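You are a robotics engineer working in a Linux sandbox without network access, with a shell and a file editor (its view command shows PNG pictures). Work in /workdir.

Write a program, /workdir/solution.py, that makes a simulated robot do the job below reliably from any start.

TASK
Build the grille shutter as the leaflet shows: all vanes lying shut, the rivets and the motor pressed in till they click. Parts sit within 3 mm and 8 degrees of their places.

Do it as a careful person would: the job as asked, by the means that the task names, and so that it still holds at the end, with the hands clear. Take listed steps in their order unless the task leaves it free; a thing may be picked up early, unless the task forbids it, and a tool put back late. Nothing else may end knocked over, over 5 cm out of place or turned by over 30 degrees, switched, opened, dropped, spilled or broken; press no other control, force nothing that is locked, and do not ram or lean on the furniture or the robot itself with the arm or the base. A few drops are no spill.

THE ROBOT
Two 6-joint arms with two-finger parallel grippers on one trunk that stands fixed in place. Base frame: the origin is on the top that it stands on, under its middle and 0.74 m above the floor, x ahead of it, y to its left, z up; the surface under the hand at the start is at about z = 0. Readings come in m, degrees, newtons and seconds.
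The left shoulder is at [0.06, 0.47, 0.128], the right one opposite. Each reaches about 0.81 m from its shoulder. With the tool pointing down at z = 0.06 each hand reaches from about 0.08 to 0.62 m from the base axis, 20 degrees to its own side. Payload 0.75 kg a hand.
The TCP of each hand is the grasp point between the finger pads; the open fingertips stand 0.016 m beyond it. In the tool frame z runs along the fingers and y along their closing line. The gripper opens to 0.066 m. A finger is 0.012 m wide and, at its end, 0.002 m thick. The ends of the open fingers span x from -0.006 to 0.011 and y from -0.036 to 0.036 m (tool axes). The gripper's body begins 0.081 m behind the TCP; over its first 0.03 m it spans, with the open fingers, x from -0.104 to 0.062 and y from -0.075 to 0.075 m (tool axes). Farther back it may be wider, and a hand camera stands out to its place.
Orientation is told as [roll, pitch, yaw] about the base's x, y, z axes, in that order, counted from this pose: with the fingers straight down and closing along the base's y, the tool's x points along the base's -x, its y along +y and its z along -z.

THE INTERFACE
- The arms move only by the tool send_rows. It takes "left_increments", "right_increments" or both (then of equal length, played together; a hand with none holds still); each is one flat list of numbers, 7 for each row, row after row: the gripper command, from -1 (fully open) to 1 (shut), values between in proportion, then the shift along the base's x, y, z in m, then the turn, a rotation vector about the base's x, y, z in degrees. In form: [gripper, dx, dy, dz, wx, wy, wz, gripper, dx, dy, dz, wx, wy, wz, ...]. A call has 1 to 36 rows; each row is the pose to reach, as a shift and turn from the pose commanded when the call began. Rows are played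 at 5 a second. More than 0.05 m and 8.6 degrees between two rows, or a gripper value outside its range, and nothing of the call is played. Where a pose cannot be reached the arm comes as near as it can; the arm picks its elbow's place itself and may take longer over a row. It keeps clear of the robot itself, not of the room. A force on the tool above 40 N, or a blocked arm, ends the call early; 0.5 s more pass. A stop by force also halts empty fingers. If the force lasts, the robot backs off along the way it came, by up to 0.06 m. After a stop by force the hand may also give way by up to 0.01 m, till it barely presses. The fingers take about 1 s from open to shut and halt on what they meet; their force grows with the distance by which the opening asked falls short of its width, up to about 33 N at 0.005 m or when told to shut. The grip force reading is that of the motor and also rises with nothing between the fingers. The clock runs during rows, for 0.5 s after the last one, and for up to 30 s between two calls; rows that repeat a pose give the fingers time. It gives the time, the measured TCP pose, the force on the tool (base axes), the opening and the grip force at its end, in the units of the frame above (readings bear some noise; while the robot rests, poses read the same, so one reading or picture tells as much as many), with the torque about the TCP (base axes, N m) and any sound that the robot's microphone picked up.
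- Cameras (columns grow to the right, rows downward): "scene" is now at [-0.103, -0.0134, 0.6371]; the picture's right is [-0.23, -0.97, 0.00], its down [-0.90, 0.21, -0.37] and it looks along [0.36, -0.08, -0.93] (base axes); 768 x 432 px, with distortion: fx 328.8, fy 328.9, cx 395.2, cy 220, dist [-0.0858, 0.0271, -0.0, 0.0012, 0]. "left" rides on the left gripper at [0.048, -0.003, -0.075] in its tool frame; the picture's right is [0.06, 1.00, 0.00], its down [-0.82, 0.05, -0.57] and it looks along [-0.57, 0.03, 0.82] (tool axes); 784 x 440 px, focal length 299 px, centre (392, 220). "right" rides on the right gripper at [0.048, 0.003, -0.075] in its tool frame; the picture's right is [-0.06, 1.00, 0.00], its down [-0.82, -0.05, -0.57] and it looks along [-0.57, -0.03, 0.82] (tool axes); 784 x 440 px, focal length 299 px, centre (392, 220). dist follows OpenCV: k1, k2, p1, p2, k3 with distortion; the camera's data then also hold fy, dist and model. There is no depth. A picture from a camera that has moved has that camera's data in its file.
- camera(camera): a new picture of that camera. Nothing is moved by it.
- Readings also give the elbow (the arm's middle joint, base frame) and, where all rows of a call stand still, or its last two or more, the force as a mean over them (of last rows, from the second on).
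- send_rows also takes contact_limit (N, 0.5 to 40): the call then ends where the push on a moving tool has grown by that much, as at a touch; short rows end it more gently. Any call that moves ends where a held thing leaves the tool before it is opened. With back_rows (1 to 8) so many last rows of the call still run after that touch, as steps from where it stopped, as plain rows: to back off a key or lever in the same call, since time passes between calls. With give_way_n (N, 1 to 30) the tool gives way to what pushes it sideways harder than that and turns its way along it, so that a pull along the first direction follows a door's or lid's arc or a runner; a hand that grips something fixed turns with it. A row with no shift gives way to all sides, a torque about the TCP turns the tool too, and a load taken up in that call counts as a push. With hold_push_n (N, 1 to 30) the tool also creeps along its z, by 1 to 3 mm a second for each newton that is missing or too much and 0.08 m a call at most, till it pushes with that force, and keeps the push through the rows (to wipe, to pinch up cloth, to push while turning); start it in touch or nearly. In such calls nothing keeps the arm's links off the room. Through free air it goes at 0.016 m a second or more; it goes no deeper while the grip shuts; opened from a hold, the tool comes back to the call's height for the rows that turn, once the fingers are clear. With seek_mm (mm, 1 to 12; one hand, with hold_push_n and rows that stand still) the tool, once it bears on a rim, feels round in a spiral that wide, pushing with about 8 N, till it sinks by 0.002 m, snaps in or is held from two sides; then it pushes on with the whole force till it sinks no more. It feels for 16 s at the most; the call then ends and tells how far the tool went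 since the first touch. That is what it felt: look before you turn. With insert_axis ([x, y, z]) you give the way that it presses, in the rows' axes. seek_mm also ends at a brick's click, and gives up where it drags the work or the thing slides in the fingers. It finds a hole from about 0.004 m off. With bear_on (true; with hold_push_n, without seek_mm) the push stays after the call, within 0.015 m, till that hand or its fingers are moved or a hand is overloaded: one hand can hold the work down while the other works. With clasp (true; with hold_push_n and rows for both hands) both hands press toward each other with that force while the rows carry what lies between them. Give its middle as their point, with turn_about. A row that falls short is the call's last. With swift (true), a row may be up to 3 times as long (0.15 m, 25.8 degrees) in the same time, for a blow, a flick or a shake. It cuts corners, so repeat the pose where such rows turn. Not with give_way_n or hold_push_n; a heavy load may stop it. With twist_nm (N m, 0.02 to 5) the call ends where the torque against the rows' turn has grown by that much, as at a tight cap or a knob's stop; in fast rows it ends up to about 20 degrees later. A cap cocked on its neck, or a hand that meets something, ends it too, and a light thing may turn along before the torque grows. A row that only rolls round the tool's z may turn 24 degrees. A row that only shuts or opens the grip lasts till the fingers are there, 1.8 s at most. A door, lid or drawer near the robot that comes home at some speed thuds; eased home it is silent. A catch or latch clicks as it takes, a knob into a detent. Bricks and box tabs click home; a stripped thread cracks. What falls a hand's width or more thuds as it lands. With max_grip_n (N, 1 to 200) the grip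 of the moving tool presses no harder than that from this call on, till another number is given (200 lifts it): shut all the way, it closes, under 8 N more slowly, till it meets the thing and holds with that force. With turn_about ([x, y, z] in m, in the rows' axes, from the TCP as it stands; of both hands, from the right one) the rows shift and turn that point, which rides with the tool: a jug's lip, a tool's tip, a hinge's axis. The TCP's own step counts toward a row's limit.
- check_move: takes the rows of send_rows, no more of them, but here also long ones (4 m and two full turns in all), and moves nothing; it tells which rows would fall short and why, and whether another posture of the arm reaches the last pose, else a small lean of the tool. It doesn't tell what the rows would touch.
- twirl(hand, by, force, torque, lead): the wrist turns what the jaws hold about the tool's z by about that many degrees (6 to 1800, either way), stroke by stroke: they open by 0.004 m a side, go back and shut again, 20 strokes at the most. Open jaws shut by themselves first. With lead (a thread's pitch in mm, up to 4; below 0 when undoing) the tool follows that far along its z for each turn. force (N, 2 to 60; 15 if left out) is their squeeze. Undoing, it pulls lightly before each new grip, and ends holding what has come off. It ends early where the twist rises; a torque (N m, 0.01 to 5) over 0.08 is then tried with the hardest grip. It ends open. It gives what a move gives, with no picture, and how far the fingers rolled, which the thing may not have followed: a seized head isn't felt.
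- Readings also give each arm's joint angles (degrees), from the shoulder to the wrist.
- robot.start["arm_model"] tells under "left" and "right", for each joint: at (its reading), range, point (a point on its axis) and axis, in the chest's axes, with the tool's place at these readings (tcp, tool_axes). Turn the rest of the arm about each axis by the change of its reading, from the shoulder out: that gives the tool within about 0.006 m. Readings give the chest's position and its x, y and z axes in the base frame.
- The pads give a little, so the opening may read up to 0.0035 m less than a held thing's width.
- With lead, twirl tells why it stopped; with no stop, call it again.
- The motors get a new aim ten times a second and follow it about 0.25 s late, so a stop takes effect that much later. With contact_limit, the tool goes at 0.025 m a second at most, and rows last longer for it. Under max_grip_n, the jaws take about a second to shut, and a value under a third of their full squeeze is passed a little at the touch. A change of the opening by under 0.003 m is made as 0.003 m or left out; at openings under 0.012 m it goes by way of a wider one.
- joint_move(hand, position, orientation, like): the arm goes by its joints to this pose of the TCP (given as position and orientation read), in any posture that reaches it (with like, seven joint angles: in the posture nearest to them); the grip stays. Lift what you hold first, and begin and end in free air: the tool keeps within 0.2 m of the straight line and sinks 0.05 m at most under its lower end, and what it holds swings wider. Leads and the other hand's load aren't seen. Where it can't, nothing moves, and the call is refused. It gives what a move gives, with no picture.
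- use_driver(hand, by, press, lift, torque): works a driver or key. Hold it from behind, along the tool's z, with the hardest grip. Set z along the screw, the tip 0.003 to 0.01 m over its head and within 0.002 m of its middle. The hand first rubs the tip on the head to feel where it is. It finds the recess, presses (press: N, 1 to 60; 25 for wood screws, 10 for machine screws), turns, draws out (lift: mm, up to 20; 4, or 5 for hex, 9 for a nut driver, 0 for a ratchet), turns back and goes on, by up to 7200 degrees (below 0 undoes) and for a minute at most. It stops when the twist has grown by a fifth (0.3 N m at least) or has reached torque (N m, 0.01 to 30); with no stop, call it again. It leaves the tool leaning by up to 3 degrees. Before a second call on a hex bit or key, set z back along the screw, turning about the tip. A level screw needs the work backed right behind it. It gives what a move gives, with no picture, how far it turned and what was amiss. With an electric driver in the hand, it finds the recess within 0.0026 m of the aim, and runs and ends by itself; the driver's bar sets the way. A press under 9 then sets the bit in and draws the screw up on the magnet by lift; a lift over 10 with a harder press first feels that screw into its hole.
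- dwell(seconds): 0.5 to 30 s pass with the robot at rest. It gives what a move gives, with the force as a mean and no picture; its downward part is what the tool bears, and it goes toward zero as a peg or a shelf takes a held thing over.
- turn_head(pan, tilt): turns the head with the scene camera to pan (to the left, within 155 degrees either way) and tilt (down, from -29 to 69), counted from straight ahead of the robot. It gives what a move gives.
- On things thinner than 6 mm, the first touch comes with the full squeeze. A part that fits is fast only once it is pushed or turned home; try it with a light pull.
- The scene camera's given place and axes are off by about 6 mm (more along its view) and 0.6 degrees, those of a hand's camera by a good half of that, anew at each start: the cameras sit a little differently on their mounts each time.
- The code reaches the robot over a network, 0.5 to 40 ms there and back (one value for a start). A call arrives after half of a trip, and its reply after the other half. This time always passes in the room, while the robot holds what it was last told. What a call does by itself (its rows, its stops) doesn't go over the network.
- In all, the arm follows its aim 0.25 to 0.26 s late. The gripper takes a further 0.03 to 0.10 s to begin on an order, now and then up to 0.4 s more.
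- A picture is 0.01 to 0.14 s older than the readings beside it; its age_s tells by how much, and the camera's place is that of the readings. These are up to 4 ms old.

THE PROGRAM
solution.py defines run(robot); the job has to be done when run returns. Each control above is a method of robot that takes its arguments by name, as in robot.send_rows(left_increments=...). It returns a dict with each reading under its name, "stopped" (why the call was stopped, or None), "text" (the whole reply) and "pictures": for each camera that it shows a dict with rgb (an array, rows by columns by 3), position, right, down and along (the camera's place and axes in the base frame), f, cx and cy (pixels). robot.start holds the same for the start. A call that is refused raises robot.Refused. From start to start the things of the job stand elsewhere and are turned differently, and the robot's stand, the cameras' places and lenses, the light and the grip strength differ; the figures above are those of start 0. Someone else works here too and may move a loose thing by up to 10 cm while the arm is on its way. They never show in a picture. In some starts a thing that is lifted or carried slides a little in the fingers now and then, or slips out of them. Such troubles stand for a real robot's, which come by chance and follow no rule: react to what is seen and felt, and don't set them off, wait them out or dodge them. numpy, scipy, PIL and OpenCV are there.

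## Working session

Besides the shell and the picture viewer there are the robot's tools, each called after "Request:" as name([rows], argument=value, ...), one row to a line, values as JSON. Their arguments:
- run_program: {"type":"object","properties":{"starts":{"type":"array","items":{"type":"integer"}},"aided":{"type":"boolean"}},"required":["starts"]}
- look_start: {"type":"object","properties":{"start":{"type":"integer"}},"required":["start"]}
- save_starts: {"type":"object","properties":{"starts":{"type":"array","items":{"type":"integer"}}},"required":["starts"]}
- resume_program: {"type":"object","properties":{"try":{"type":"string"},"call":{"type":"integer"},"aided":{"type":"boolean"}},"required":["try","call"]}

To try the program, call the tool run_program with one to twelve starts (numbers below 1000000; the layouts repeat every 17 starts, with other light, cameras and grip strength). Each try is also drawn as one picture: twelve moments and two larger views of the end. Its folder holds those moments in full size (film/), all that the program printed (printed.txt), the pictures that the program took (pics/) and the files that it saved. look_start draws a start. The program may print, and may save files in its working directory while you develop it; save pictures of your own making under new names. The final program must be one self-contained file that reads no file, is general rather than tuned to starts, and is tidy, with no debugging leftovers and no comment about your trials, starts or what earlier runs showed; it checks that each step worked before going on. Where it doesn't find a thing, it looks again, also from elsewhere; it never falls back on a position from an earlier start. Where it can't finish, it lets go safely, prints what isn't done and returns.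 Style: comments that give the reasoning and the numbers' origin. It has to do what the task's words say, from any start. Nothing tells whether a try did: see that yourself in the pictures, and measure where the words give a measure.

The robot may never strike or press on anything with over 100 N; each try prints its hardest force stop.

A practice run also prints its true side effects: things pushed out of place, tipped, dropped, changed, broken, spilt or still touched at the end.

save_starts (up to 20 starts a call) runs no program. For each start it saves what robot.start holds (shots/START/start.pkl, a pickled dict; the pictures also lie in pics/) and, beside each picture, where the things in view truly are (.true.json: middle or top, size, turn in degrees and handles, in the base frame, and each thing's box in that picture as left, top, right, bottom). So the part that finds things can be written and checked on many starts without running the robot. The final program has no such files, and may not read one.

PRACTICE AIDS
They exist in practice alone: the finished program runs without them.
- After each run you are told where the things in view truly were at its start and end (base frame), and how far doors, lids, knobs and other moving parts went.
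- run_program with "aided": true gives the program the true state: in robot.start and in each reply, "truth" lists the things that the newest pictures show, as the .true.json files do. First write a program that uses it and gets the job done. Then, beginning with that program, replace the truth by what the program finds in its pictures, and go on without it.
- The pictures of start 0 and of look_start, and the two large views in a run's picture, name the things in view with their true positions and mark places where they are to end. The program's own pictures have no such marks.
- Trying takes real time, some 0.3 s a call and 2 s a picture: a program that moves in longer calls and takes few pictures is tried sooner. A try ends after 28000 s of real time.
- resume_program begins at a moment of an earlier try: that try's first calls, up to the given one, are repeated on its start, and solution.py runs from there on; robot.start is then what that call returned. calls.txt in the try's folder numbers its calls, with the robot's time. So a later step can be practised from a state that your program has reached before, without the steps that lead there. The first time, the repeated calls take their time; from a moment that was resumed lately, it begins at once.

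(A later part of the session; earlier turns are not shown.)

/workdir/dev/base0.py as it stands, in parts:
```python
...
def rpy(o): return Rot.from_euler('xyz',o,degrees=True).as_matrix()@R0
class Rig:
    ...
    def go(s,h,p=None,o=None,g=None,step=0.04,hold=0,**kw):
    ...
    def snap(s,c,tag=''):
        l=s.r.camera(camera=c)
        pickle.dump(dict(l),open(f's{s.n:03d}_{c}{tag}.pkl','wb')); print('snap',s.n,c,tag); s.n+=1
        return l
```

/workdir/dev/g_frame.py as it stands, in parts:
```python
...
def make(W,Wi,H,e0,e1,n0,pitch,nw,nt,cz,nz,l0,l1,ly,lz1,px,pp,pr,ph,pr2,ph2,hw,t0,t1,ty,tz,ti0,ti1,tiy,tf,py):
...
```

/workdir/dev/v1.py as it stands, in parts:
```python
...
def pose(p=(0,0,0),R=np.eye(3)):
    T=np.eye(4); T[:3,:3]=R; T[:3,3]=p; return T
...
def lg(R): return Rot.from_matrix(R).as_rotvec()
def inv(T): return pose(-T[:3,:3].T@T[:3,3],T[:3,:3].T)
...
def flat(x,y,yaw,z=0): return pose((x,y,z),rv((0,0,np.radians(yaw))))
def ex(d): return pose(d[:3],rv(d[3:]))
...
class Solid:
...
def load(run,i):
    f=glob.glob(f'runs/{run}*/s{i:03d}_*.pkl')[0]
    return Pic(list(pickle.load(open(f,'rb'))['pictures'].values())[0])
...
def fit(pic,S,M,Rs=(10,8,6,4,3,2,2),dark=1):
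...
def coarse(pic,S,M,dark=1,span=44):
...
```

View /workdir/dev/a.png

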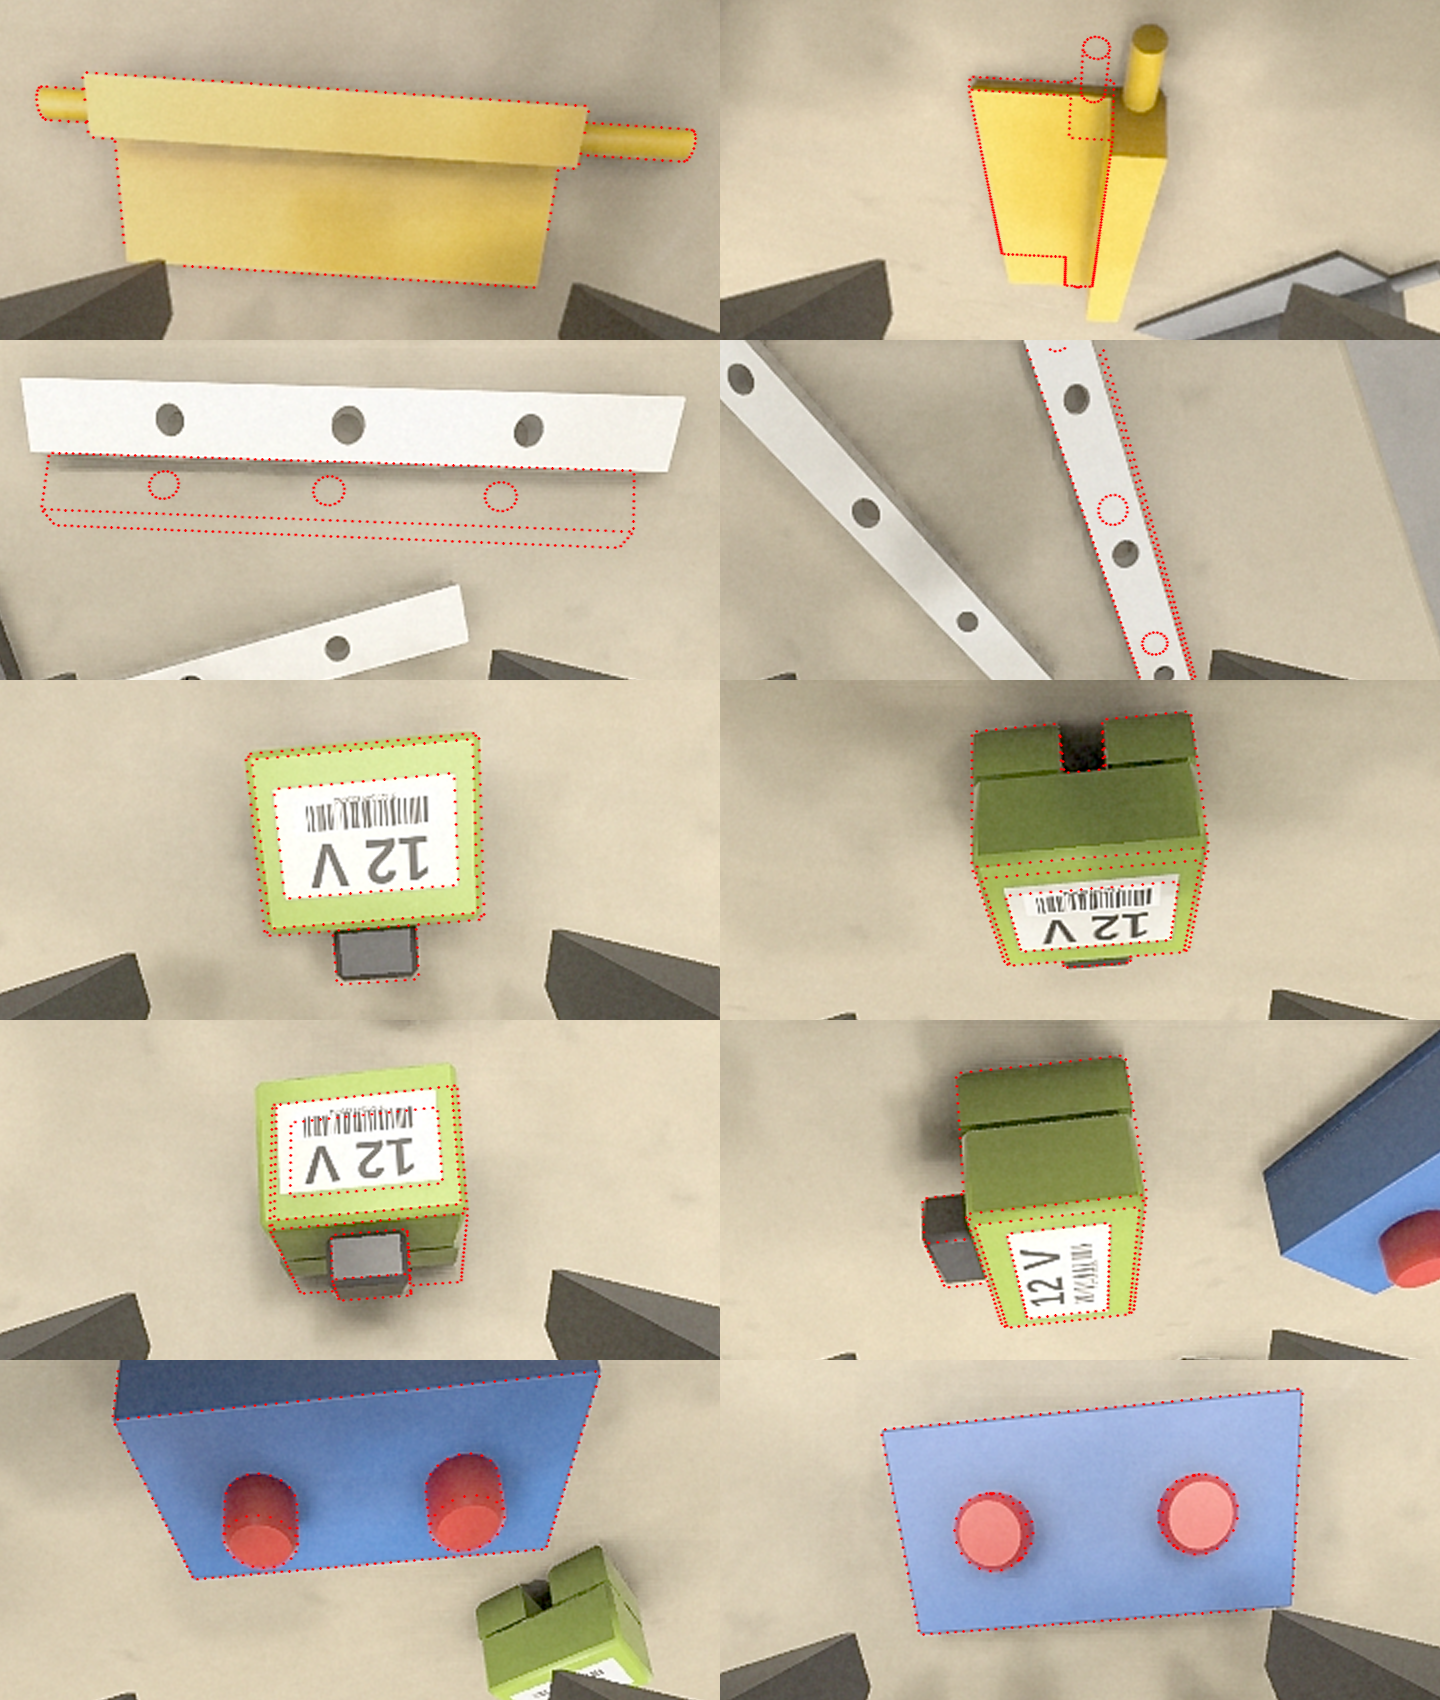

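```bash
cd /workdir; cat > dev/kin0.py <<'EOF'
class Chain:
    def __init__(s,start,h):
        m=start['arm_model'][h]; k=[0,1,3,4,5,6]
        s.at=np.radians(m['at'])[k]; s.ax=np.array(m['axis'])[k]; s.ax/=np.linalg.norm(s.ax,axis=1)[:,None]
        c=np.array([0,0,0.128]); s.pt=np.array(m['point'])[k]+c
        s.T=np.eye(4); s.T[:3,:3]=Rot.from_matrix(np.array(m['tool_axes']).T).as_matrix(); s.T[:3,3]=m['tcp']+c
    def fk(s,q,full=False):
        R=np.eye(3);p=np.zeros(3);A=[];P=[]
        for a,c,d in zip(s.ax,s.pt,q-s.at):
            A.append(R@a);P.append(R@c+p); Q=cv2.Rodrigues(a*d)[0]; p=R@(c-Q@c)+p; R=R@Q
        T=np.eye(4);T[:3,:3]=R;T[:3,3]=p;T=T@s.T
        A=np.array(A);P=np.array(P)
        return (T,np.vstack([np.cross(A,T[:3,3]-P).T,A.T]),A,P) if full else T
    def ik(s,G,q):
        for i in range(30):
            T,J,_,_=s.fk(q,True); e=np.r_[G[:3,3]-T[:3,3],Rot.from_matrix(G[:3,:3]@T[:3,:3].T).as_rotvec()]
            d=np.linalg.solve(J,e); q=q+d/max(1,abs(d).max()/.3)
            if abs(d).max()<1e-6: break
        return q
def TT(p,Q):
    T=np.eye(4);T[:3,:3]=Q;T[:3,3]=p;return T
EOF
cat dev/base0.py dev/kin0.py > solution.py; cat >> solution.py <<'EOF'
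def shot(R,h,**kw):
    R.snap(h); pickle.dump(dict(R.last,cmd=TT(*R.cmd[h]),**kw),open(f'r{R.n-1:03d}.pkl','wb'))
def rows(R,h,Ts):
    p0,Q0=R.cmd[h]
    R.last=R.r.send_rows(**{h+'_increments':[float(v) for T in Ts for v in [R.g[h],*(T[:3,3]-p0),*Rot.from_matrix(T[:3,:3]@Q0.T).as_rotvec(degrees=True)]]})
    R.cmd[h]=(Ts[-1][:3,3],Ts[-1][:3,:3])
def run(robot):
    R=Rig(robot); rng=np.random.default_rng(1)
    R.go('right',[0.25,-0.32,0.25],[0,0,0])
    for h,sg in(('left',1),('right',-1)):
        C=Chain(robot.start,h)
        F=[t for t in robot.start['truth'] if 'frame' in t['name']][0]['centre']
        for k in range(16):
            o=[rng.uniform(-15,15),rng.uniform(-10,25),-sg*rng.uniform(-25,100)]
            Q=rpy(o); cam=np.array(F)+[-0.015,0.03*sg,0]+rng.uniform(-.03,.03,3)*[.5,1,0]-rng.uniform(.16,.24)*Q@np.array([-.28,0,.96])
            R.go(h,cam-Q@np.array([0.048,0,-0.075]),o,hold=2); shot(R,h,kind='far')
        p=np.array([F[0]-.01,F[1]+.03*sg,.08]); o=[0,12,0]
        R.go(h,p,o,hold=2); shot(R,h,kind='far')
        q0=C.ik(TT(p,rpy(o)),np.radians(R.last[h+'_joint angles'])[[0,1,3,4,5,6]])
        if h=='left':
          for j in range(6):
            for d in (2,0,-2,0):
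                q=q0.copy(); q[j]+=np.radians(d); rows(R,h,[C.fk(q)]*4); shot(R,h,kind=f'j{j} {d}')
        else:
          for k in range(12):
            G=TT(p+rng.uniform(-.003,.003,3),rpy(o)); q=C.ik(G,q0)
            amp=np.radians([.8,-1.3,1.3,.5,.5,.5]); n=[16,8,16][k//4]; rep=[1,2,2][k//4]
            rows(R,h,[C.fk(q+amp*(-1)**i*(1-i/n)) for i in range(n) for _ in range(rep)]+[G]); shot(R,h,kind=f'dither {n} {rep}')
        R.go(h,[0.25,0.32*sg,0.25],[0,0,0])
EOF
```

```text
(no output)
```

Request:
run_program(starts=[9,12,15], aided=true)

```text
start 9: the program ran to its end; ended at 174 s after 143 calls; force stops 0; side effects: none; picture: runs/006_start9/film.png
truly, at the start (base frame, m): shutter frame middle [0.171, -0.016, 0.015], turned -91.0 degrees; drive vane middle [0.26, 0.15, 0.009], turned -78.0 degrees; shutter vane middle [0.226, 0.279, 0.009], turned -104.0 degrees; shutter vane middle [0.039, 0.156, 0.009], turned -87.0 degrees; shutter vane middle [0.063, 0.266, 0.009], turned -116.0 degrees; keeper bar middle [0.01, -0.284, 0.006], turned -69.0 degrees; keeper bar middle [0.104, -0.244, 0.006], turned -103.0 degrees; push rivet middle [0.185, -0.249, 0.022], turned -89.0 degrees; push rivet middle [0.185, -0.293, 0.022], turned -89.0 degrees; shutter motor middle [0.333, -0.297, 0.018], turned -74.0 degrees; leaflet middle [0.468, 0.028, 0.133], turned -89.0 degrees; rivet holder middle [0.185, -0.271, 0.013], turned -89.0 degrees; parts bin middle [0.49, 0.45, 0.063], turned -93.0 degrees; parts bin middle [0.49, -0.55, 0.063], turned -87.0 degrees
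truly, at the end (base frame, m): shutter frame middle [0.171, -0.016, 0.015], turned -91.0 degrees; drive vane middle [0.26, 0.15, 0.009], turned -78.0 degrees; shutter vane middle [0.226, 0.279, 0.009], turned -104.0 degrees; shutter vane middle [0.039, 0.156, 0.009], turned -87.0 degrees; shutter vane middle [0.063, 0.266, 0.009], turned -116.0 degrees; keeper bar middle [0.01, -0.284, 0.006], turned -69.0 degrees; keeper bar middle [0.104, -0.244, 0.006], turned -103.0 degrees; push rivet middle [0.185, -0.249, 0.022], turned -89.0 degrees; push rivet middle [0.185, -0.293, 0.022], turned -89.0 degrees; shutter motor middle [0.333, -0.297, 0.018], turned -74.0 degrees; rivet holder middle [0.185, -0.271, 0.013], turned -89.0 degrees; parts bin middle [0.49, 0.45, 0.063], turned -93.0 degrees; parts bin middle [0.49, -0.55, 0.063], turned -87.0 degrees; leaflet middle [0.468, 0.028, 0.133], turned -89.0 degrees
ght cmd [ 0.1768 -0.0415  0.119 ] [-11.3  15.7  -1.5] got [0.178, -0.0455, 0.1198] [-11.9, 15.0, -2.2] F [-3.3, -8.2, -1.8] w 0.066 q [69.8, 29.2, 0.0, 70.8, 10.3, 96.0, 70.0] None []
snap 47 right 
right cmd [ 0.1953 -0.0639  0.1618] [14.2 11.9 61.7] got [0.1953, -0.063, 0.1571] [14.6, 12.5, 61.4] F [2.9, 7.7, 0.3] w 0.066 q [64.6, 21.9, 0.0, 75.4, 15.3, 94.3, 4.3] None []
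snap 48 right 
right cmd [0.1497 0.0054 0.1141] [-9.  24.6 69.8] got [0.1492, 0.0047, 0.1146] [-8.3, 24.6, 69.7] F [-3.1, -13.8, -2.5] w 0.066 q [80.9, 50.9, 0.0, 34.8, -4.1, 120.0, 8.1] None []
snap 49 right 
right cmd [ 0.1502 -0.074   0.125 ] [ 0.1 -9.4 36.7] got [0.1519, -0.0747, 0.1226] [-0.2, -9.0, 37.0] F [2.6, 6.8, 0.5] w 0.066 q [80.0, 7.7, 0.0, 101.2, -6.9, 64.8, 45.6] None []
snap 50 right 
right cmd [ 0.1934 -0.0107  0.1529] [ -8.7  21.7 -22.9] got [0.1922, -0.013, 0.1524] [-9.2, 20.6, -22.9] F [-4.8, -8.9, -3.5] w 0.066 q [65.6, 30.9, 0.0, 62.5, 20.3, 96.6, 87.4] None []
snap 51 right 
right cmd [ 0.1739 -0.0108  0.1242] [ 3.2 18.2 53.8] got [0.1754, -0.0115, 0.1263] [3.5, 18.0, 53.1] F [0.2, 2.0, 2.7] w 0.066 q [72.1, 36.6, 0.0, 56.8, 9.3, 102.5, 20.2] None []
snap 52 right 
right cmd [ 0.1509 -0.0333  0.1548] [-3.8  6.7 -9. ] got [0.1534, -0.0338, 0.1495] [-4.8, 5.8, -9.3] F [2.6, 9.1, 1.3] w 0.066 q [75.5, 21.8, 0.0, 75.3, 5.4, 88.3, 84.1] None []
snap 53 right 
right cmd [ 0.1765 -0.0321  0.1076] [ 3.2 20.1 66.5] got [0.1746, -0.0348, 0.109] [3.6, 20.3, 66.3] F [-2.8, -9.2, -1.1] w 0.066 q [72.7, 34.8, 0.0, 63.7, 5.9, 101.3, 7.1] None []
snap 54 right 
right cmd [ 0.1772 -0.008   0.0865] [-12.7  23.7  42.5] got [0.1787, -0.0115, 0.0867] [-12.4, 23.9, 42.4] F [-3.8, -12.8, -0.6] w 0.066 q [74.8, 48.3, 0.0, 45.0, 2.0, 113.3, 30.1] None []
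snap 55 right 
right cmd [0.1452 0.0084 0.1299] [-9.4 13.6 46.3] got [0.1458, 0.0084, 0.1204] [-9.7, 14.6, 46.4] F [2.5, 12.0, 0.5] w 0.066 q [79.9, 42.3, 0.0, 47.6, -0.2, 107.7, 32.2] None []
snap 56 right 
right cmd [ 0.161 -0.046  0.08 ] [ 0. 12.  0.] got [0.1602, -0.0488, 0.0753] [-0.9, 11.5, 0.1] F [2.1, 8.6, -0.5] w 0.066 q [71.8, 22.3, 0.0, 89.7, 11.1, 72.9, 67.8] None []
snap 57 right 
snap 58 right 
snap 59 right 
snap 60 right 
snap 61 right 
snap 62 right 
snap 63 right 
snap 64 right 
snap 65 right 
snap 66 right 
snap 67 right 
snap 68 right 
snap 69 right 
right cmd [ 0.25 -0.32  0.25] [0. 0. 0.] got [0.2485, -0.3202, 0.2493] [-0.1, 0.2, -0.1] F [-0.5, 0.3, -2.9] w 0.066 q [38.4, -22.1, 0.0, 108.1, 0.1, 94.3, 38.4] None []

start 12: the program ran to its end; ended at 176 s after 143 calls; force stops 0; side effects: none; picture: runs/006_start12/film.png
truly, at the start (base frame, m): shutter frame middle [0.189, -0.02, 0.015], turned -92.0 degrees; drive vane middle [0.229, 0.153, 0.009], turned -88.0 degrees; shutter vane middle [0.267, 0.27, 0.009], turned -109.0 degrees; shutter vane middle [0.024, 0.137, 0.009], turned -94.0 degrees; shutter vane middle [0.085, 0.255, 0.009], turned -62.0 degrees; keeper bar middle [0.043, -0.224, 0.006], turned -103.0 degrees; keeper bar middle [0.127, -0.227, 0.006], turned -93.0 degrees; push rivet middle [0.227, -0.231, 0.022], turned -105.0 degrees; push rivet middle [0.216, -0.273, 0.022], turned -105.0 degrees; shutter motor middle [0.303, -0.286, 0.018], turned -69.0 degrees; leaflet middle [0.475, -0.1, 0.133], turned -97.0 degrees; rivet holder middle [0.221, -0.252, 0.013], turned -105.0 degrees; parts bin middle [0.49, 0.45, 0.063], turned -93.0 degrees
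truly, at the end (base frame, m): shutter frame middle [0.189, -0.02, 0.015], turned -92.0 degrees; drive vane middle [0.229, 0.153, 0.009], turned -88.0 degrees; shutter vane middle [0.267, 0.27, 0.009], turned -109.0 degrees; shutter vane middle [0.024, 0.137, 0.009], turned -94.0 degrees; shutter vane middle [0.085, 0.255, 0.009], turned -62.0 degrees; keeper bar middle [0.043, -0.224, 0.006], turned -103.0 degrees; keeper bar middle [0.127, -0.227, 0.006], turned -93.0 degrees; push rivet middle [0.227, -0.231, 0.022], turned -105.0 degrees; push rivet middle [0.216, -0.273, 0.022], turned -105.0 degrees; shutter motor middle [0.303, -0.286, 0.018], turned -69.0 degrees; rivet holder middle [0.221, -0.252, 0.013], turned -105.0 degrees; parts bin middle [0.49, 0.45, 0.063], turned -93.0 degrees; leaflet middle [0.475, -0.1, 0.133], turned -97.0 degrees; parts bin middle [0.49, -0.55, 0.063], turned -87.0 degrees
ht 
right cmd [ 0.1948 -0.0455  0.119 ] [-11.3  15.7  -1.5] got [0.1969, -0.0491, 0.1205] [-11.5, 15.2, -2.1] F [-3.4, -9.5, -2.1] w 0.066 q [67.5, 29.8, 0.0, 69.7, 10.0, 96.8, 67.8] None []
snap 47 right 
right cmd [ 0.2133 -0.0679  0.1618] [14.2 11.9 61.7] got [0.212, -0.0657, 0.157] [14.6, 12.7, 61.2] F [3.5, 8.8, 0.7] w 0.066 q [62.5, 23.1, 0.0, 73.7, 15.0, 95.5, 2.8] None []
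snap 48 right 
right cmd [0.1677 0.0014 0.1141] [-9.  24.6 69.8] got [0.1669, 0.0004, 0.1149] [-8.2, 25.1, 69.6] F [-2.8, -14.5, -3.0] w 0.066 q [78.9, 50.9, 0.0, 34.6, -4.8, 120.4, 6.0] None []
snap 49 right 
right cmd [ 0.1682 -0.078   0.125 ] [ 0.1 -9.4 36.7] got [0.1682, -0.0783, 0.1246] [-0.1, -8.8, 37.0] F [2.4, 6.5, 0.6] w 0.066 q [77.3, 7.6, 0.0, 101.0, -6.3, 64.9, 42.6] None []
snap 50 right 
right cmd [ 0.2114 -0.0147  0.1529] [ -8.7  21.7 -22.9] got [0.2094, -0.0161, 0.1532] [-8.9, 20.7, -22.6] F [-4.6, -9.5, -3.5] w 0.066 q [63.7, 31.8, 0.0, 60.8, 20.0, 97.7, 85.5] None []
snap 51 right 
right cmd [ 0.1919 -0.0148  0.1242] [ 3.2 18.2 53.8] got [0.1936, -0.0153, 0.1251] [3.6, 18.3, 53.0] F [0.1, 0.6, 0.8] w 0.066 q [69.9, 37.4, 0.0, 55.7, 9.0, 103.3, 18.3] None []
snap 52 right 
right cmd [ 0.1689 -0.0373  0.1548] [-3.8  6.7 -9. ] got [0.1706, -0.0374, 0.15] [-4.8, 6.1, -9.0] F [2.8, 8.9, 1.4] w 0.066 q [73.2, 22.0, 0.0, 74.9, 5.4, 88.7, 81.5] None []
snap 53 right 
right cmd [ 0.1945 -0.0361  0.1076] [ 3.2 20.1 66.5] got [0.1919, -0.038, 0.1084] [3.9, 20.7, 66.4] F [-2.4, -4.7, 0.1] w 0.066 q [70.7, 35.8, 0.0, 62.2, 5.5, 102.4, 5.1] None []
snap 54 right 
right cmd [ 0.1952 -0.012   0.0865] [-12.7  23.7  42.5] got [0.1959, -0.015, 0.0877] [-12.4, 24.1, 42.5] F [-3.1, -8.9, -0.8] w 0.066 q [73.0, 49.1, 0.0, 43.6, 1.1, 114.3, 28.0] None []
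snap 55 right 
right cmd [0.1632 0.0044 0.1299] [-9.4 13.6 46.3] got [0.1633, 0.0048, 0.1219] [-9.5, 14.7, 46.1] F [2.7, 13.8, 1.3] w 0.066 q [77.9, 42.3, 0.0, 47.3, -0.5, 107.9, 30.4] None []
snap 56 right 
right cmd [ 0.179 -0.05   0.08 ] [ 0. 12.  0.] got [0.1776, -0.051, 0.0763] [-0.7, 11.7, 0.3] F [2.9, 7.7, -1.3] w 0.066 q [69.5, 22.8, 0.0, 88.7, 11.2, 73.7, 65.4] None []
snap 57 right 
snap 58 right 
snap 59 right 
snap 60 right 
snap 61 right 
snap 62 right 
snap 63 right 
snap 64 right 
snap 65 right 
snap 66 right 
snap 67 right 
snap 68 right 
snap 69 right 
right cmd [ 0.25 -0.32  0.25] [0. 0. 0.] got [0.2486, -0.3186, 0.2506] [0.1, 0.7, -0.1] F [-1.2, 0.3, -3.0] w 0.066 q [38.3, -21.7, 0.0, 107.6, 0.5, 94.6, 38.4] None []

start 15: the program ran to its end; ended at 175 s after 143 calls; force stops 0; side effects: none; picture: runs/006_start15/film.png
truly, at the start (base frame, m): shutter frame middle [0.193, -0.017, 0.015], turned -79.0 degrees; drive vane middle [0.239, 0.167, 0.009], turned -89.0 degrees; shutter vane middle [0.234, 0.251, 0.009], turned -83.0 degrees; shutter vane middle [0.01, 0.17, 0.009], turned -86.0 degrees; shutter vane middle [0.029, 0.27, 0.009], turned -72.0 degrees; keeper bar middle [-0.033, -0.167, 0.006], turned -93.0 degrees; keeper bar middle [0.049, -0.308, 0.006], turned -82.0 degrees; push rivet middle [0.188, -0.273, 0.022], turned -100.0 degrees; push rivet middle [0.181, -0.316, 0.022], turned -100.0 degrees; shutter motor middle [0.286, -0.221, 0.018], turned -81.0 degrees; leaflet middle [0.494, 0.054, 0.133], turned -94.0 degrees; rivet holder middle [0.185, -0.294, 0.013], turned -100.0 degrees; parts bin middle [0.49, 0.45, 0.063], turned -93.0 degrees
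truly, at the end (base frame, m): shutter frame middle [0.193, -0.017, 0.015], turned -79.0 degrees; drive vane middle [0.239, 0.167, 0.009], turned -89.0 degrees; shutter vane middle [0.234, 0.251, 0.009], turned -83.0 degrees; shutter vane middle [0.01, 0.17, 0.009], turned -86.0 degrees; shutter vane middle [0.029, 0.27, 0.009], turned -72.0 degrees; keeper bar middle [-0.033, -0.167, 0.006], turned -93.0 degrees; keeper bar middle [0.049, -0.308, 0.006], turned -82.0 degrees; push rivet middle [0.188, -0.273, 0.022], turned -100.0 degrees; push rivet middle [0.181, -0.316, 0.022], turned -100.0 degrees; shutter motor middle [0.286, -0.221, 0.018], turned -81.0 degrees; rivet holder middle [0.185, -0.294, 0.013], turned -100.0 degrees; parts bin middle [0.49, 0.45, 0.063], turned -93.0 degrees; parts bin middle [0.49, -0.55, 0.063], turned -87.0 degrees; leaflet middle [0.494, 0.054, 0.133], turned -94.0 degrees
[ 0.1988 -0.0425  0.119 ] [-11.3  15.7  -1.5] got [0.199, -0.0467, 0.1188] [-11.3, 15.1, -2.2] F [-3.3, -7.4, -1.6] w 0.0659 q [67.4, 30.3, 0.0, 69.1, 10.0, 96.6, 67.9] None []
snap 47 right 
right cmd [ 0.2173 -0.0649  0.1618] [14.2 11.9 61.7] got [0.2162, -0.0638, 0.154] [14.6, 13.2, 61.2] F [3.3, 8.1, 1.0] w 0.0659 q [62.2, 24.3, 0.0, 72.4, 14.9, 96.1, 2.6] None []
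snap 48 right 
right cmd [0.1717 0.0044 0.1141] [-9.  24.6 69.8] got [0.1718, -0.0, 0.1153] [-8.2, 25.1, 69.6] F [-2.0, -14.0, -2.5] w 0.0659 q [78.4, 51.2, 0.0, 34.0, -5.1, 120.7, 5.4] None []
snap 49 right 
right cmd [ 0.1722 -0.075   0.125 ] [ 0.1 -9.4 36.7] got [0.1691, -0.0764, 0.1205] [0.2, -8.6, 37.3] F [0.3, 6.1, 0.9] w 0.0659 q [77.1, 8.1, 0.0, 101.1, -5.9, 64.3, 41.9] None []
snap 50 right 
right cmd [ 0.2154 -0.0117  0.1529] [ -8.7  21.7 -22.9] got [0.2118, -0.0147, 0.1502] [-8.9, 20.9, -22.6] F [-5.0, -7.6, -2.1] w 0.0659 q [63.4, 32.4, 0.0, 60.5, 20.2, 97.6, 85.1] None []
snap 51 right 
right cmd [ 0.1959 -0.0118  0.1242] [ 3.2 18.2 53.8] got [0.1987, -0.0133, 0.1231] [3.6, 18.4, 52.9] F [1.9, 3.2, 1.6] w 0.0659 q [69.5, 38.5, 0.0, 54.0, 8.9, 104.0, 18.0] None []
snap 52 right 
right cmd [ 0.1729 -0.0343  0.1548] [-3.8  6.7 -9. ] got [0.1748, -0.0352, 0.1464] [-4.7, 6.3, -9.2] F [3.4, 8.4, 1.5] w 0.0659 q [72.8, 22.8, 0.0, 74.4, 5.6, 88.5, 81.2] None []
snap 53 right 
right cmd [ 0.1985 -0.0331  0.1076] [ 3.2 20.1 66.5] got [0.1961, -0.0354, 0.1069] [3.9, 20.6, 66.4] F [-3.6, -8.4, -1.6] w 0.0659 q [70.3, 36.7, 0.0, 61.0, 5.4, 102.7, 4.9] None []
snap 54 right 
right cmd [ 0.1992 -0.009   0.0865] [-12.7  23.7  42.5] got [0.2013, -0.0138, 0.0851] [-12.3, 24.1, 42.6] F [-3.5, -8.8, -1.4] w 0.0659 q [72.4, 50.1, 0.0, 42.1, 0.9, 114.7, 27.3] None []
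snap 55 right 
right cmd [0.1672 0.0074 0.1299] [-9.4 13.6 46.3] got [0.1653, 0.0051, 0.1162] [-9.5, 15.0, 46.2] F [3.2, 13.6, 0.9] w 0.0659 q [77.7, 42.7, 0.0, 47.6, -0.4, 107.4, 30.1] None []
snap 56 right 
right cmd [ 0.183 -0.047  0.08 ] [ 0. 12.  0.] got [0.1794, -0.0494, 0.0735] [-0.9, 11.8, 0.2] F [2.7, 7.9, -1.3] w 0.0659 q [69.3, 23.5, 0.0, 88.2, 11.2, 73.8, 65.3] None []
snap 57 right 
snap 58 right 
snap 59 right 
snap 60 right 
snap 61 right 
snap 62 right 
snap 63 right 
snap 64 right 
snap 65 right 
snap 66 right 
snap 67 right 
snap 68 right 
snap 69 right 
right cmd [ 0.25 -0.32  0.25] [0. 0. 0.] got [0.2497, -0.3215, 0.2483] [0.1, 0.4, -0.2] F [0.4, 1.7, -1.9] w 0.0659 q [37.8, -22.0, 0.0, 108.3, 0.4, 94.0, 37.9] None []
```

```bash
cd /workdir; cat > dev/k1.py <<'EOF'
import sys; sys.path.insert(0,'dev')
from v1 import *
import json,g_frame
exec(open('dev/base0.py').read()); exec(open('dev/kin0.py').read())
par=pickle.load(open('dev/frame2.pkl','rb'))[1]; S=Solid(g_frame.make(**par))
st=int(sys.argv[1]); run=f'006_start{st}'
t=json.load(open(f'shots/{st}/pics/000_scene.true.json'))['things'][0]
T=flat(*t['centre'][:2],t['yaw'])@pose((.002,-.0197,0)); out=[]
for i in range(len(glob.glob(f'runs/{run}/r0*.pkl'))):
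    p=load(run,i); r=pickle.load(open(f'runs/{run}/r{i:03d}.pkl','rb'))
    M,e,n=fit(p,S,coarse(p,S,inv(p.T)@T))
    out.append(dict(r=r,M=M,e=e,n=n,T0=p.T0,F=T,h='left' if glob.glob(f'runs/{run}/s{i:03d}_left*') else 'right'))
print(st,[round(o['e'],2).item() for o in out if o['e']>.25])
pickle.dump(out,open(f'dev/k{st}.pkl','wb'))
EOF
export OMP_NUM_THREADS=1; python dev/k1.py 9 & python dev/k1.py 12; wait;  python dev/k1.py 15
```

```text
12 [0.67, 0.26, 0.26, 0.29, 0.33, 0.26, 0.35, 0.32, 0.31, 0.32, 0.34, 0.32, 0.33, 0.33, 0.33, 0.36, 0.31, 0.34, 0.34]
9 [1.03, 0.25, 0.25, 0.32, 0.31, 0.29, 0.31, 0.31, 0.29, 0.28, 0.32, 0.3, 0.3, 0.31, 0.29, 0.29, 0.32, 0.3]
15 [0.28, 0.29, 0.27, 0.27, 0.25, 0.3, 0.27, 0.29, 0.25, 0.27, 0.34, 0.31, 0.27, 0.31, 0.3, 0.29, 0.33, 0.32, 0.3, 0.3, 0.29, 0.29, 0.34, 0.3, 0.29, 0.29, 0.33, 0.3, 0.32, 0.31, 0.31, 0.29, 0.32, 0.31]
```

```bash
cd /workdir; cat > dev/k2.py <<'EOF'
import sys; sys.path.insert(0,'dev')
from v1 import *
from scipy.optimize import least_squares
exec(open('dev/base0.py').read()); exec(open('dev/kin0.py').read())
np.set_printoptions(suppress=True,precision=2,linewidth=170)
for st in (9,12,15):
  D=pickle.load(open(f'dev/k{st}.pkl','rb')); start=pickle.load(open(f'shots/{st}/start.pkl','rb'))
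  for h in('left','right'):
    C=Chain(start,h); d=[o for o in D if o['h']==h and o['e']<.5]
    Tr=[pose(o['r'][h+'_position'],rpy(o['r'][h+'_orientation'])) for o in d]
    Xs=[inv(t)@o['T0'] for t,o in zip(Tr,d)]
    X=pose(np.mean([x[:3,3] for x in Xs],0),Rot.from_matrix([x[:3,:3] for x in Xs]).mean().as_matrix())
    qr=np.array([np.radians(o['r'][h+'_joint angles'])[[0,1,3,4,5,6]] for o in d])
    q=np.array([C.ik(o['T0']@inv(X),a) for o,a in zip(d,qr)]); qc=np.array([C.ik(o['r']['cmd'],a) for o,a in zip(d,qr)])
    if st==9: print('mount',X[:3,3]*1e3,np.degrees(lg(X[:3,:3])),np.std([x[:3,3] for x in Xs],0)*1e3,'q-qr',np.degrees(q-qr).mean(0),np.degrees(q-qr).std(0))
    def res(x):
        r=[]
        for o,a in zip(d,q):
            T=C.fk(a+x[:6]); G=o['F']@flat(x[12],x[13],np.degrees(x[14]))@inv(o['M'])@inv(X@ex(x[6:12]))
            r.append(np.r_[(G[:3,3]-T[:3,3])*1e3,np.degrees(lg(G[:3,:3]@T[:3,:3].T))*3])
        return np.r_[np.concatenate(r),x/np.r_[[.04]*6,[.003]*3,[.005]*3,.0005,.0005,.008]]
    s=least_squares(res,np.zeros(15),x_scale=.01); x=s.x; r=s.fun[:-15].reshape(-1,6)/[1,1,1,3,3,3]
    print(st,h,'off',np.degrees(x[:6]),'cam',x[6:9]*1e3,np.degrees(x[9:12]),'res',r[:16].std(0))
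    qt=np.array([C.ik(o['F']@flat(x[12],x[13],np.degrees(x[14]))@inv(o['M'])@inv(X@ex(x[6:12])),a) for o,a in zip(d,q)])
    if st==15:
      for o,a,b,c,rr in zip(d,q,qc,qt,r):
        if h=='left' or o['r']['kind']!='far': print(o['r']['kind'].ljust(11),np.degrees(a-b),np.degrees(c-a-x[:6]),rr[:3], '' if h=='left' else (C.fk(a)-C.fk(b))[:3,3]*1e3)
EOF
python dev/k2.py
```

```text
mount [ 48.8   -2.77 -74.19] [-28.07 -26.46  83.5 ] [0.24 0.58 0.2 ] q-qr [ 0.02 -0.02  0.03  0.01 -0.02  0.01] [0.06 0.09 0.16 0.03 0.1  0.06]
9 left off [-1.18 -0.4   0.85  3.48 -0.66 -2.05] cam [-1.16 -1.74  3.7 ] [0.34 0.16 0.16] res [0.39 0.59 0.92 0.28 0.11 0.08]
mount [ 47.8    2.87 -73.5 ] [-26.86 -28.54  90.09] [0.18 0.21 0.12] q-qr [-0.    0.01  0.   -0.01  0.   -0.01] [0.03 0.06 0.07 0.03 0.05 0.03]
9 right off [-0.73 -0.19 -0.35  0.56  1.4  -0.33] cam [-0.03 -1.71 -4.47] [-0.09  0.29  0.2 ] res [0.44 0.34 0.48 0.11 0.13 0.05]
12 left off [ 1.81  1.03 -0.78 -3.88 -1.34  0.89] cam [-3.21  1.22 -5.83] [-0.31 -0.05 -0.02] res [0.39 0.81 1.56 0.37 0.05 0.04]
12 right off [ 0.5  -0.04  0.13 -0.97 -0.78 -1.27] cam [-1.44 -0.72 -3.98] [0.08 0.46 0.31] res [0.26 0.29 0.19 0.07 0.1  0.04]
15 left off [-0.35 -0.04 -0.02  0.8   0.6   2.81] cam [0.87 0.33 0.36] [-0.44 -0.38 -0.33] res [0.17 0.23 0.22 0.07 0.08 0.05]
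far         [ 0.19  0.09 -0.11 -0.78 -0.14  0.47] [-0.07 -0.2   0.36  0.05 -0.21 -0.3 ] [ 0.13  0.58 -0.04] 
far         [-0.03  0.96 -0.47 -0.53  0.25 -0.08] [-0.04 -0.02  0.03  0.02  0.01 -0.05] [ 0.21  0.23 -0.01] 
far         [ 0.14  0.12  0.31 -0.76 -0.07  0.98] [ 0.04  0.07 -0.16 -0.06  0.16  0.04] [-0.08 -0.15  0.22] 
far         [-0.79 -0.26  0.43  1.07  0.68 -0.14] [-0.07  0.01  0.03  0.15 -0.02 -0.  ] [ 0.06  0.04 -0.2 ] 
far         [ 0.02 -0.7   1.31  0.11 -0.55 -0.22] [ 0.02  0.12 -0.14  0.    0.13  0.01] [-0.11 -0.08 -0.27] 
far         [-0.02  0.35  0.68  0.59 -0.21 -0.59] [-0.06 -0.05  0.02  0.11 -0.01  0.  ] [0.11 0.08 0.23] 
far         [-0.46  0.45  0.31  1.09  0.48 -0.56] [ 0.   -0.03  0.04  0.03 -0.03  0.05] [-0.14  0.05  0.02] 
far         [-0.51 -0.85  1.4   1.1  -0.29 -0.64] [ 0.06  0.03 -0.03 -0.09 -0.    0.12] [-0.2  -0.18 -0.12] 
far         [-0.77 -4.78  9.99  2.51 -5.2   2.91] [-0.    0.34 -0.51  0.09  0.28 -0.01] [-0.32 -0.14 -0.71] 
far         [-0.14 -1.88  5.98 -0.99 -3.96  0.04] [-0.04 -0.04  0.08  0.01  0.   -0.1 ] [0.22 0.31 0.  ] 
far         [-1.11 -0.37  3.05  1.69 -1.27  0.48] [-0.06  0.05 -0.03  0.15  0.01 -0.06] [ 0.07 -0.13 -0.12] 
far         [-0.97 -3.59  7.65  2.07 -4.13  1.18] [ 0.    0.03 -0.07 -0.02  0.1   0.06] [0.01 0.12 0.09] 
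far         [-1.07 -0.65  1.94  1.5  -1.11 -0.47] [-0.03 -0.11  0.16  0.05 -0.12 -0.03] [-0.03  0.4  -0.05] 
far         [ 0.77  0.14  1.26 -1.94 -0.43  2.04] [ 0.01  0.   -0.   -0.05  0.02  0.06] [0.02 0.07 0.  ] 
far         [-0.44 -2.39  4.57  0.84 -2.41  0.82] [-0.1   0.02 -0.03  0.14  0.03 -0.07] [0.37 0.07 0.07] 
far         [-0.02 -0.52  3.03 -0.53 -2.29  0.74] [-0.04  0.17 -0.32  0.1   0.31  0.03] [ 0.12 -0.35  0.22] 
far         [ 0.07 -1.82  2.68 -1.21 -2.36  1.3 ] [-0.01  0.06 -0.12 -0.01  0.08  0.02] [ 0.18 -0.22  0.14] 
j0 2        [-0.04 -1.5   2.65 -1.02 -1.99  1.43] [ 0.02 -0.02  0.05 -0.08 -0.05  0.02] [ 0.05  0.09 -0.09] 
j0 0        [ 0.22 -1.5   2.85 -0.99 -2.13  1.43] [ 0.02 -0.02  0.03 -0.04 -0.05  0.04] [-0.01 -0.03 -0.03] 
j0 -2       [ 0.12 -1.51  2.93 -0.95 -2.05  1.45] [-0.05  0.17 -0.32  0.07  0.31  0.05] [ 0.29 -0.33  0.29] 
j0 0        [ 0.04 -1.5   2.93 -0.87 -1.86  1.44] [ 0.01 -0.03  0.03 -0.03 -0.06  0.  ] [ 0.01 -0.04  0.06] 
j1 2        [ 0.02 -2.03  2.88 -0.73 -1.91  1.42] [ 0.04  0.02 -0.   -0.02 -0.01  0.06] [-0.21 -0.06 -0.15] 
j1 0        [ 0.05 -0.69  3.15 -0.75 -2.03  1.45] [ 0.03  0.02  0.01 -0.07 -0.07  0.03] [ 0.03 -0.11 -0.26] 
j1 -2       [ 0.05 -0.64  3.21 -0.88 -2.15  1.43] [ 0.02  0.02 -0.06 -0.02  0.02  0.05] [-0.01 -0.19  0.12] 
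j1 0        [ 0.05 -1.89  3.15 -0.72 -2.15  1.44] [ 0.02 -0.05  0.04 -0.04 -0.03  0.02] [-0.03  0.08  0.14] 
j2 2        [ 0.03 -1.67  2.87 -0.72 -2.07  1.42] [ 0.07  0.02 -0.03 -0.09  0.    0.1 ] [-0.23 -0.17 -0.06] 
j2 0        [ 0.07 -1.64  3.6  -0.72 -2.18  1.45] [ 0.03 -0.09  0.16 -0.07 -0.17  0.01] [-0.07  0.14 -0.11] 
j2 -2       [ 0.05 -1.64  3.4  -0.75 -2.13  1.44] [-0.02  0.01  0.02  0.04 -0.02 -0.03] [ 0.03  0.02 -0.17] 
j2 0        [ 0.04 -1.66  2.81 -0.86 -2.42  1.45] [ 0.01  0.01 -0.02  0.   -0.03 -0.02] [-0.05 -0.22  0.04] 
j3 2        [ 0.06 -1.58  2.89 -1.29 -2.19  1.43] [ 0.04 -0.13  0.2  -0.07 -0.17  0.  ] [-0.19  0.28  0.01] 
j3 0        [ 0.09 -1.57  2.95 -0.51 -2.17  1.47] [ 0.01 -0.09  0.15 -0.05 -0.11 -0.01] [-0.02  0.31 -0.03] 
j3 -2       [ 0.08 -1.56  3.05 -0.53 -2.17  1.45] [-0.01  0.1  -0.2   0.    0.26  0.1 ] [ 0.02 -0.04  0.19] 
j3 0        [ 0.09 -1.63  3.19 -1.03 -2.41  1.47] [ 0.01  0.03 -0.07 -0.03  0.03  0.03] [ 0.1  -0.19  0.05] 
j4 2        [ 0.1  -1.52  3.06 -1.03 -2.51  1.47] [ 0.03 -0.1   0.14 -0.1  -0.11  0.02] [-0.04  0.32  0.04] 
j4 0        [ 0.07 -1.55  3.13 -0.81 -2.24  1.43] [ 0.03 -0.06  0.07 -0.04 -0.06  0.03] [-0.17  0.07  0.12] 
j4 -2       [ 0.07 -1.54  3.19 -0.82 -2.42  1.45] [-0.01  0.02 -0.04  0.04  0.06  0.01] [-0.07 -0.02  0.09] 
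j4 0        [ 0.07 -1.54  3.22 -0.83 -2.4   1.45] [ 0.03 -0.07  0.08 -0.05 -0.09  0.  ] [-0.06  0.06  0.1 ] 
j5 2        [ 0.06 -1.55  3.13 -0.95 -1.79  1.12] [ 0.03 -0.05  0.08 -0.04 -0.11  0.  ] [-0.12 -0.04 -0.07] 
j5 0        [ 0.06 -1.53  3.11 -0.96 -1.99  1.8 ] [ 0.05 -0.05  0.07 -0.05 -0.07  0.04] [-0.24  0.02  0.02] 
j5 -2       [ 0.09 -1.57  3.19 -0.94 -2.2   1.74] [ 0.02 -0.04  0.06 -0.06 -0.1   0.01] [ 0.09 -0.02 -0.01] 
j5 0        [ 0.08 -1.55  3.17 -0.83 -2.25  0.89] [ 0.04 -0.04  0.05 -0.07 -0.08  0.04] [-0.04 -0.06  0.03] 
15 right off [-0.32  0.32 -0.16 -0.95  1.62  0.6 ] cam [-2.83  1.47 -0.53] [ 0.2  -0.01  0.03] res [0.31 0.28 0.25 0.07 0.07 0.04]
dither 16 1 [ 0.1  -0.44  0.98 -0.46 -0.59  0.42] [-0.04 -0.02  0.03  0.04 -0.04 -0.03] [ 0.17 -0.04  0.01] [-0.29 -3.04 -1.67]
dither 16 1 [ 0.17 -0.3   1.19 -0.37 -0.3   0.34] [-0.04 -0.02  0.07  0.02 -0.1  -0.02] [ 0.23 -0.08 -0.23] [-1.87 -4.87 -3.5 ]
dither 16 1 [ 0.17 -0.32  0.75 -0.48 -0.16  0.38] [-0.02 -0.05  0.09  0.03 -0.1  -0.01] [ 0.04 -0.12 -0.06] [-0.94 -3.24 -1.36]
dither 16 1 [ 0.08 -0.45  1.27 -0.47 -0.61  0.15] [-0.   -0.06  0.04  0.02 -0.03  0.  ] [-0.08 -0.05  0.25] [-0.58 -4.4  -2.92]
dither 8 2  [ 0.32 -0.08  1.21 -0.46 -0.57  0.4 ] [-0.01 -0.04  0.03  0.01 -0.05 -0.  ] [0.06 0.07 0.13] [-2.45 -3.96 -5.42]
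dither 8 2  [ 0.35 -0.3   1.01 -0.45 -0.32  0.46] [-0.03 -0.03  0.05  0.03 -0.06 -0.03] [ 0.12 -0.06 -0.04] [-2.59 -3.66 -2.74]
dither 8 2  [ 0.41 -0.07  1.47 -0.48 -0.91  0.5 ] [-0.03 -0.04  0.09  0.03 -0.08 -0.03] [ 0.05 -0.16 -0.11] [-3.09 -4.2  -6.82]
dither 8 2  [ 0.25 -0.04  0.65 -0.54 -0.05  0.61] [-0.02 -0.04  0.08  0.03 -0.09 -0.02] [ 0.   -0.08 -0.05] [-1.36 -3.28 -3.05]
dither 16 2 [ 0.12 -0.42  1.24 -0.34 -0.37  0.4 ] [-0.02 -0.02  0.07  0.02 -0.11 -0.02] [ 0.08  0.   -0.19] [-1.59 -4.8  -2.88]
dither 16 2 [ 0.21  0.01  0.8  -0.27 -0.37  0.19] [-0.01 -0.    0.03  0.02 -0.06 -0.01] [ 0.05  0.07 -0.12] [-1.72 -2.72 -4.09]
dither 16 2 [ 0.12 -0.25  1.12 -0.36 -0.69  0.41] [-0.02 -0.04  0.06  0.04 -0.05 -0.  ] [-0.03 -0.07  0.05] [-0.9  -3.41 -3.7 ]
dither 16 2 [ 0.24 -0.32  1.11 -0.36 -0.57  0.5 ] [-0.04 -0.06  0.09  0.03 -0.08 -0.03] [ 0.16 -0.2   0.02] [-1.87 -3.45 -3.08]
```

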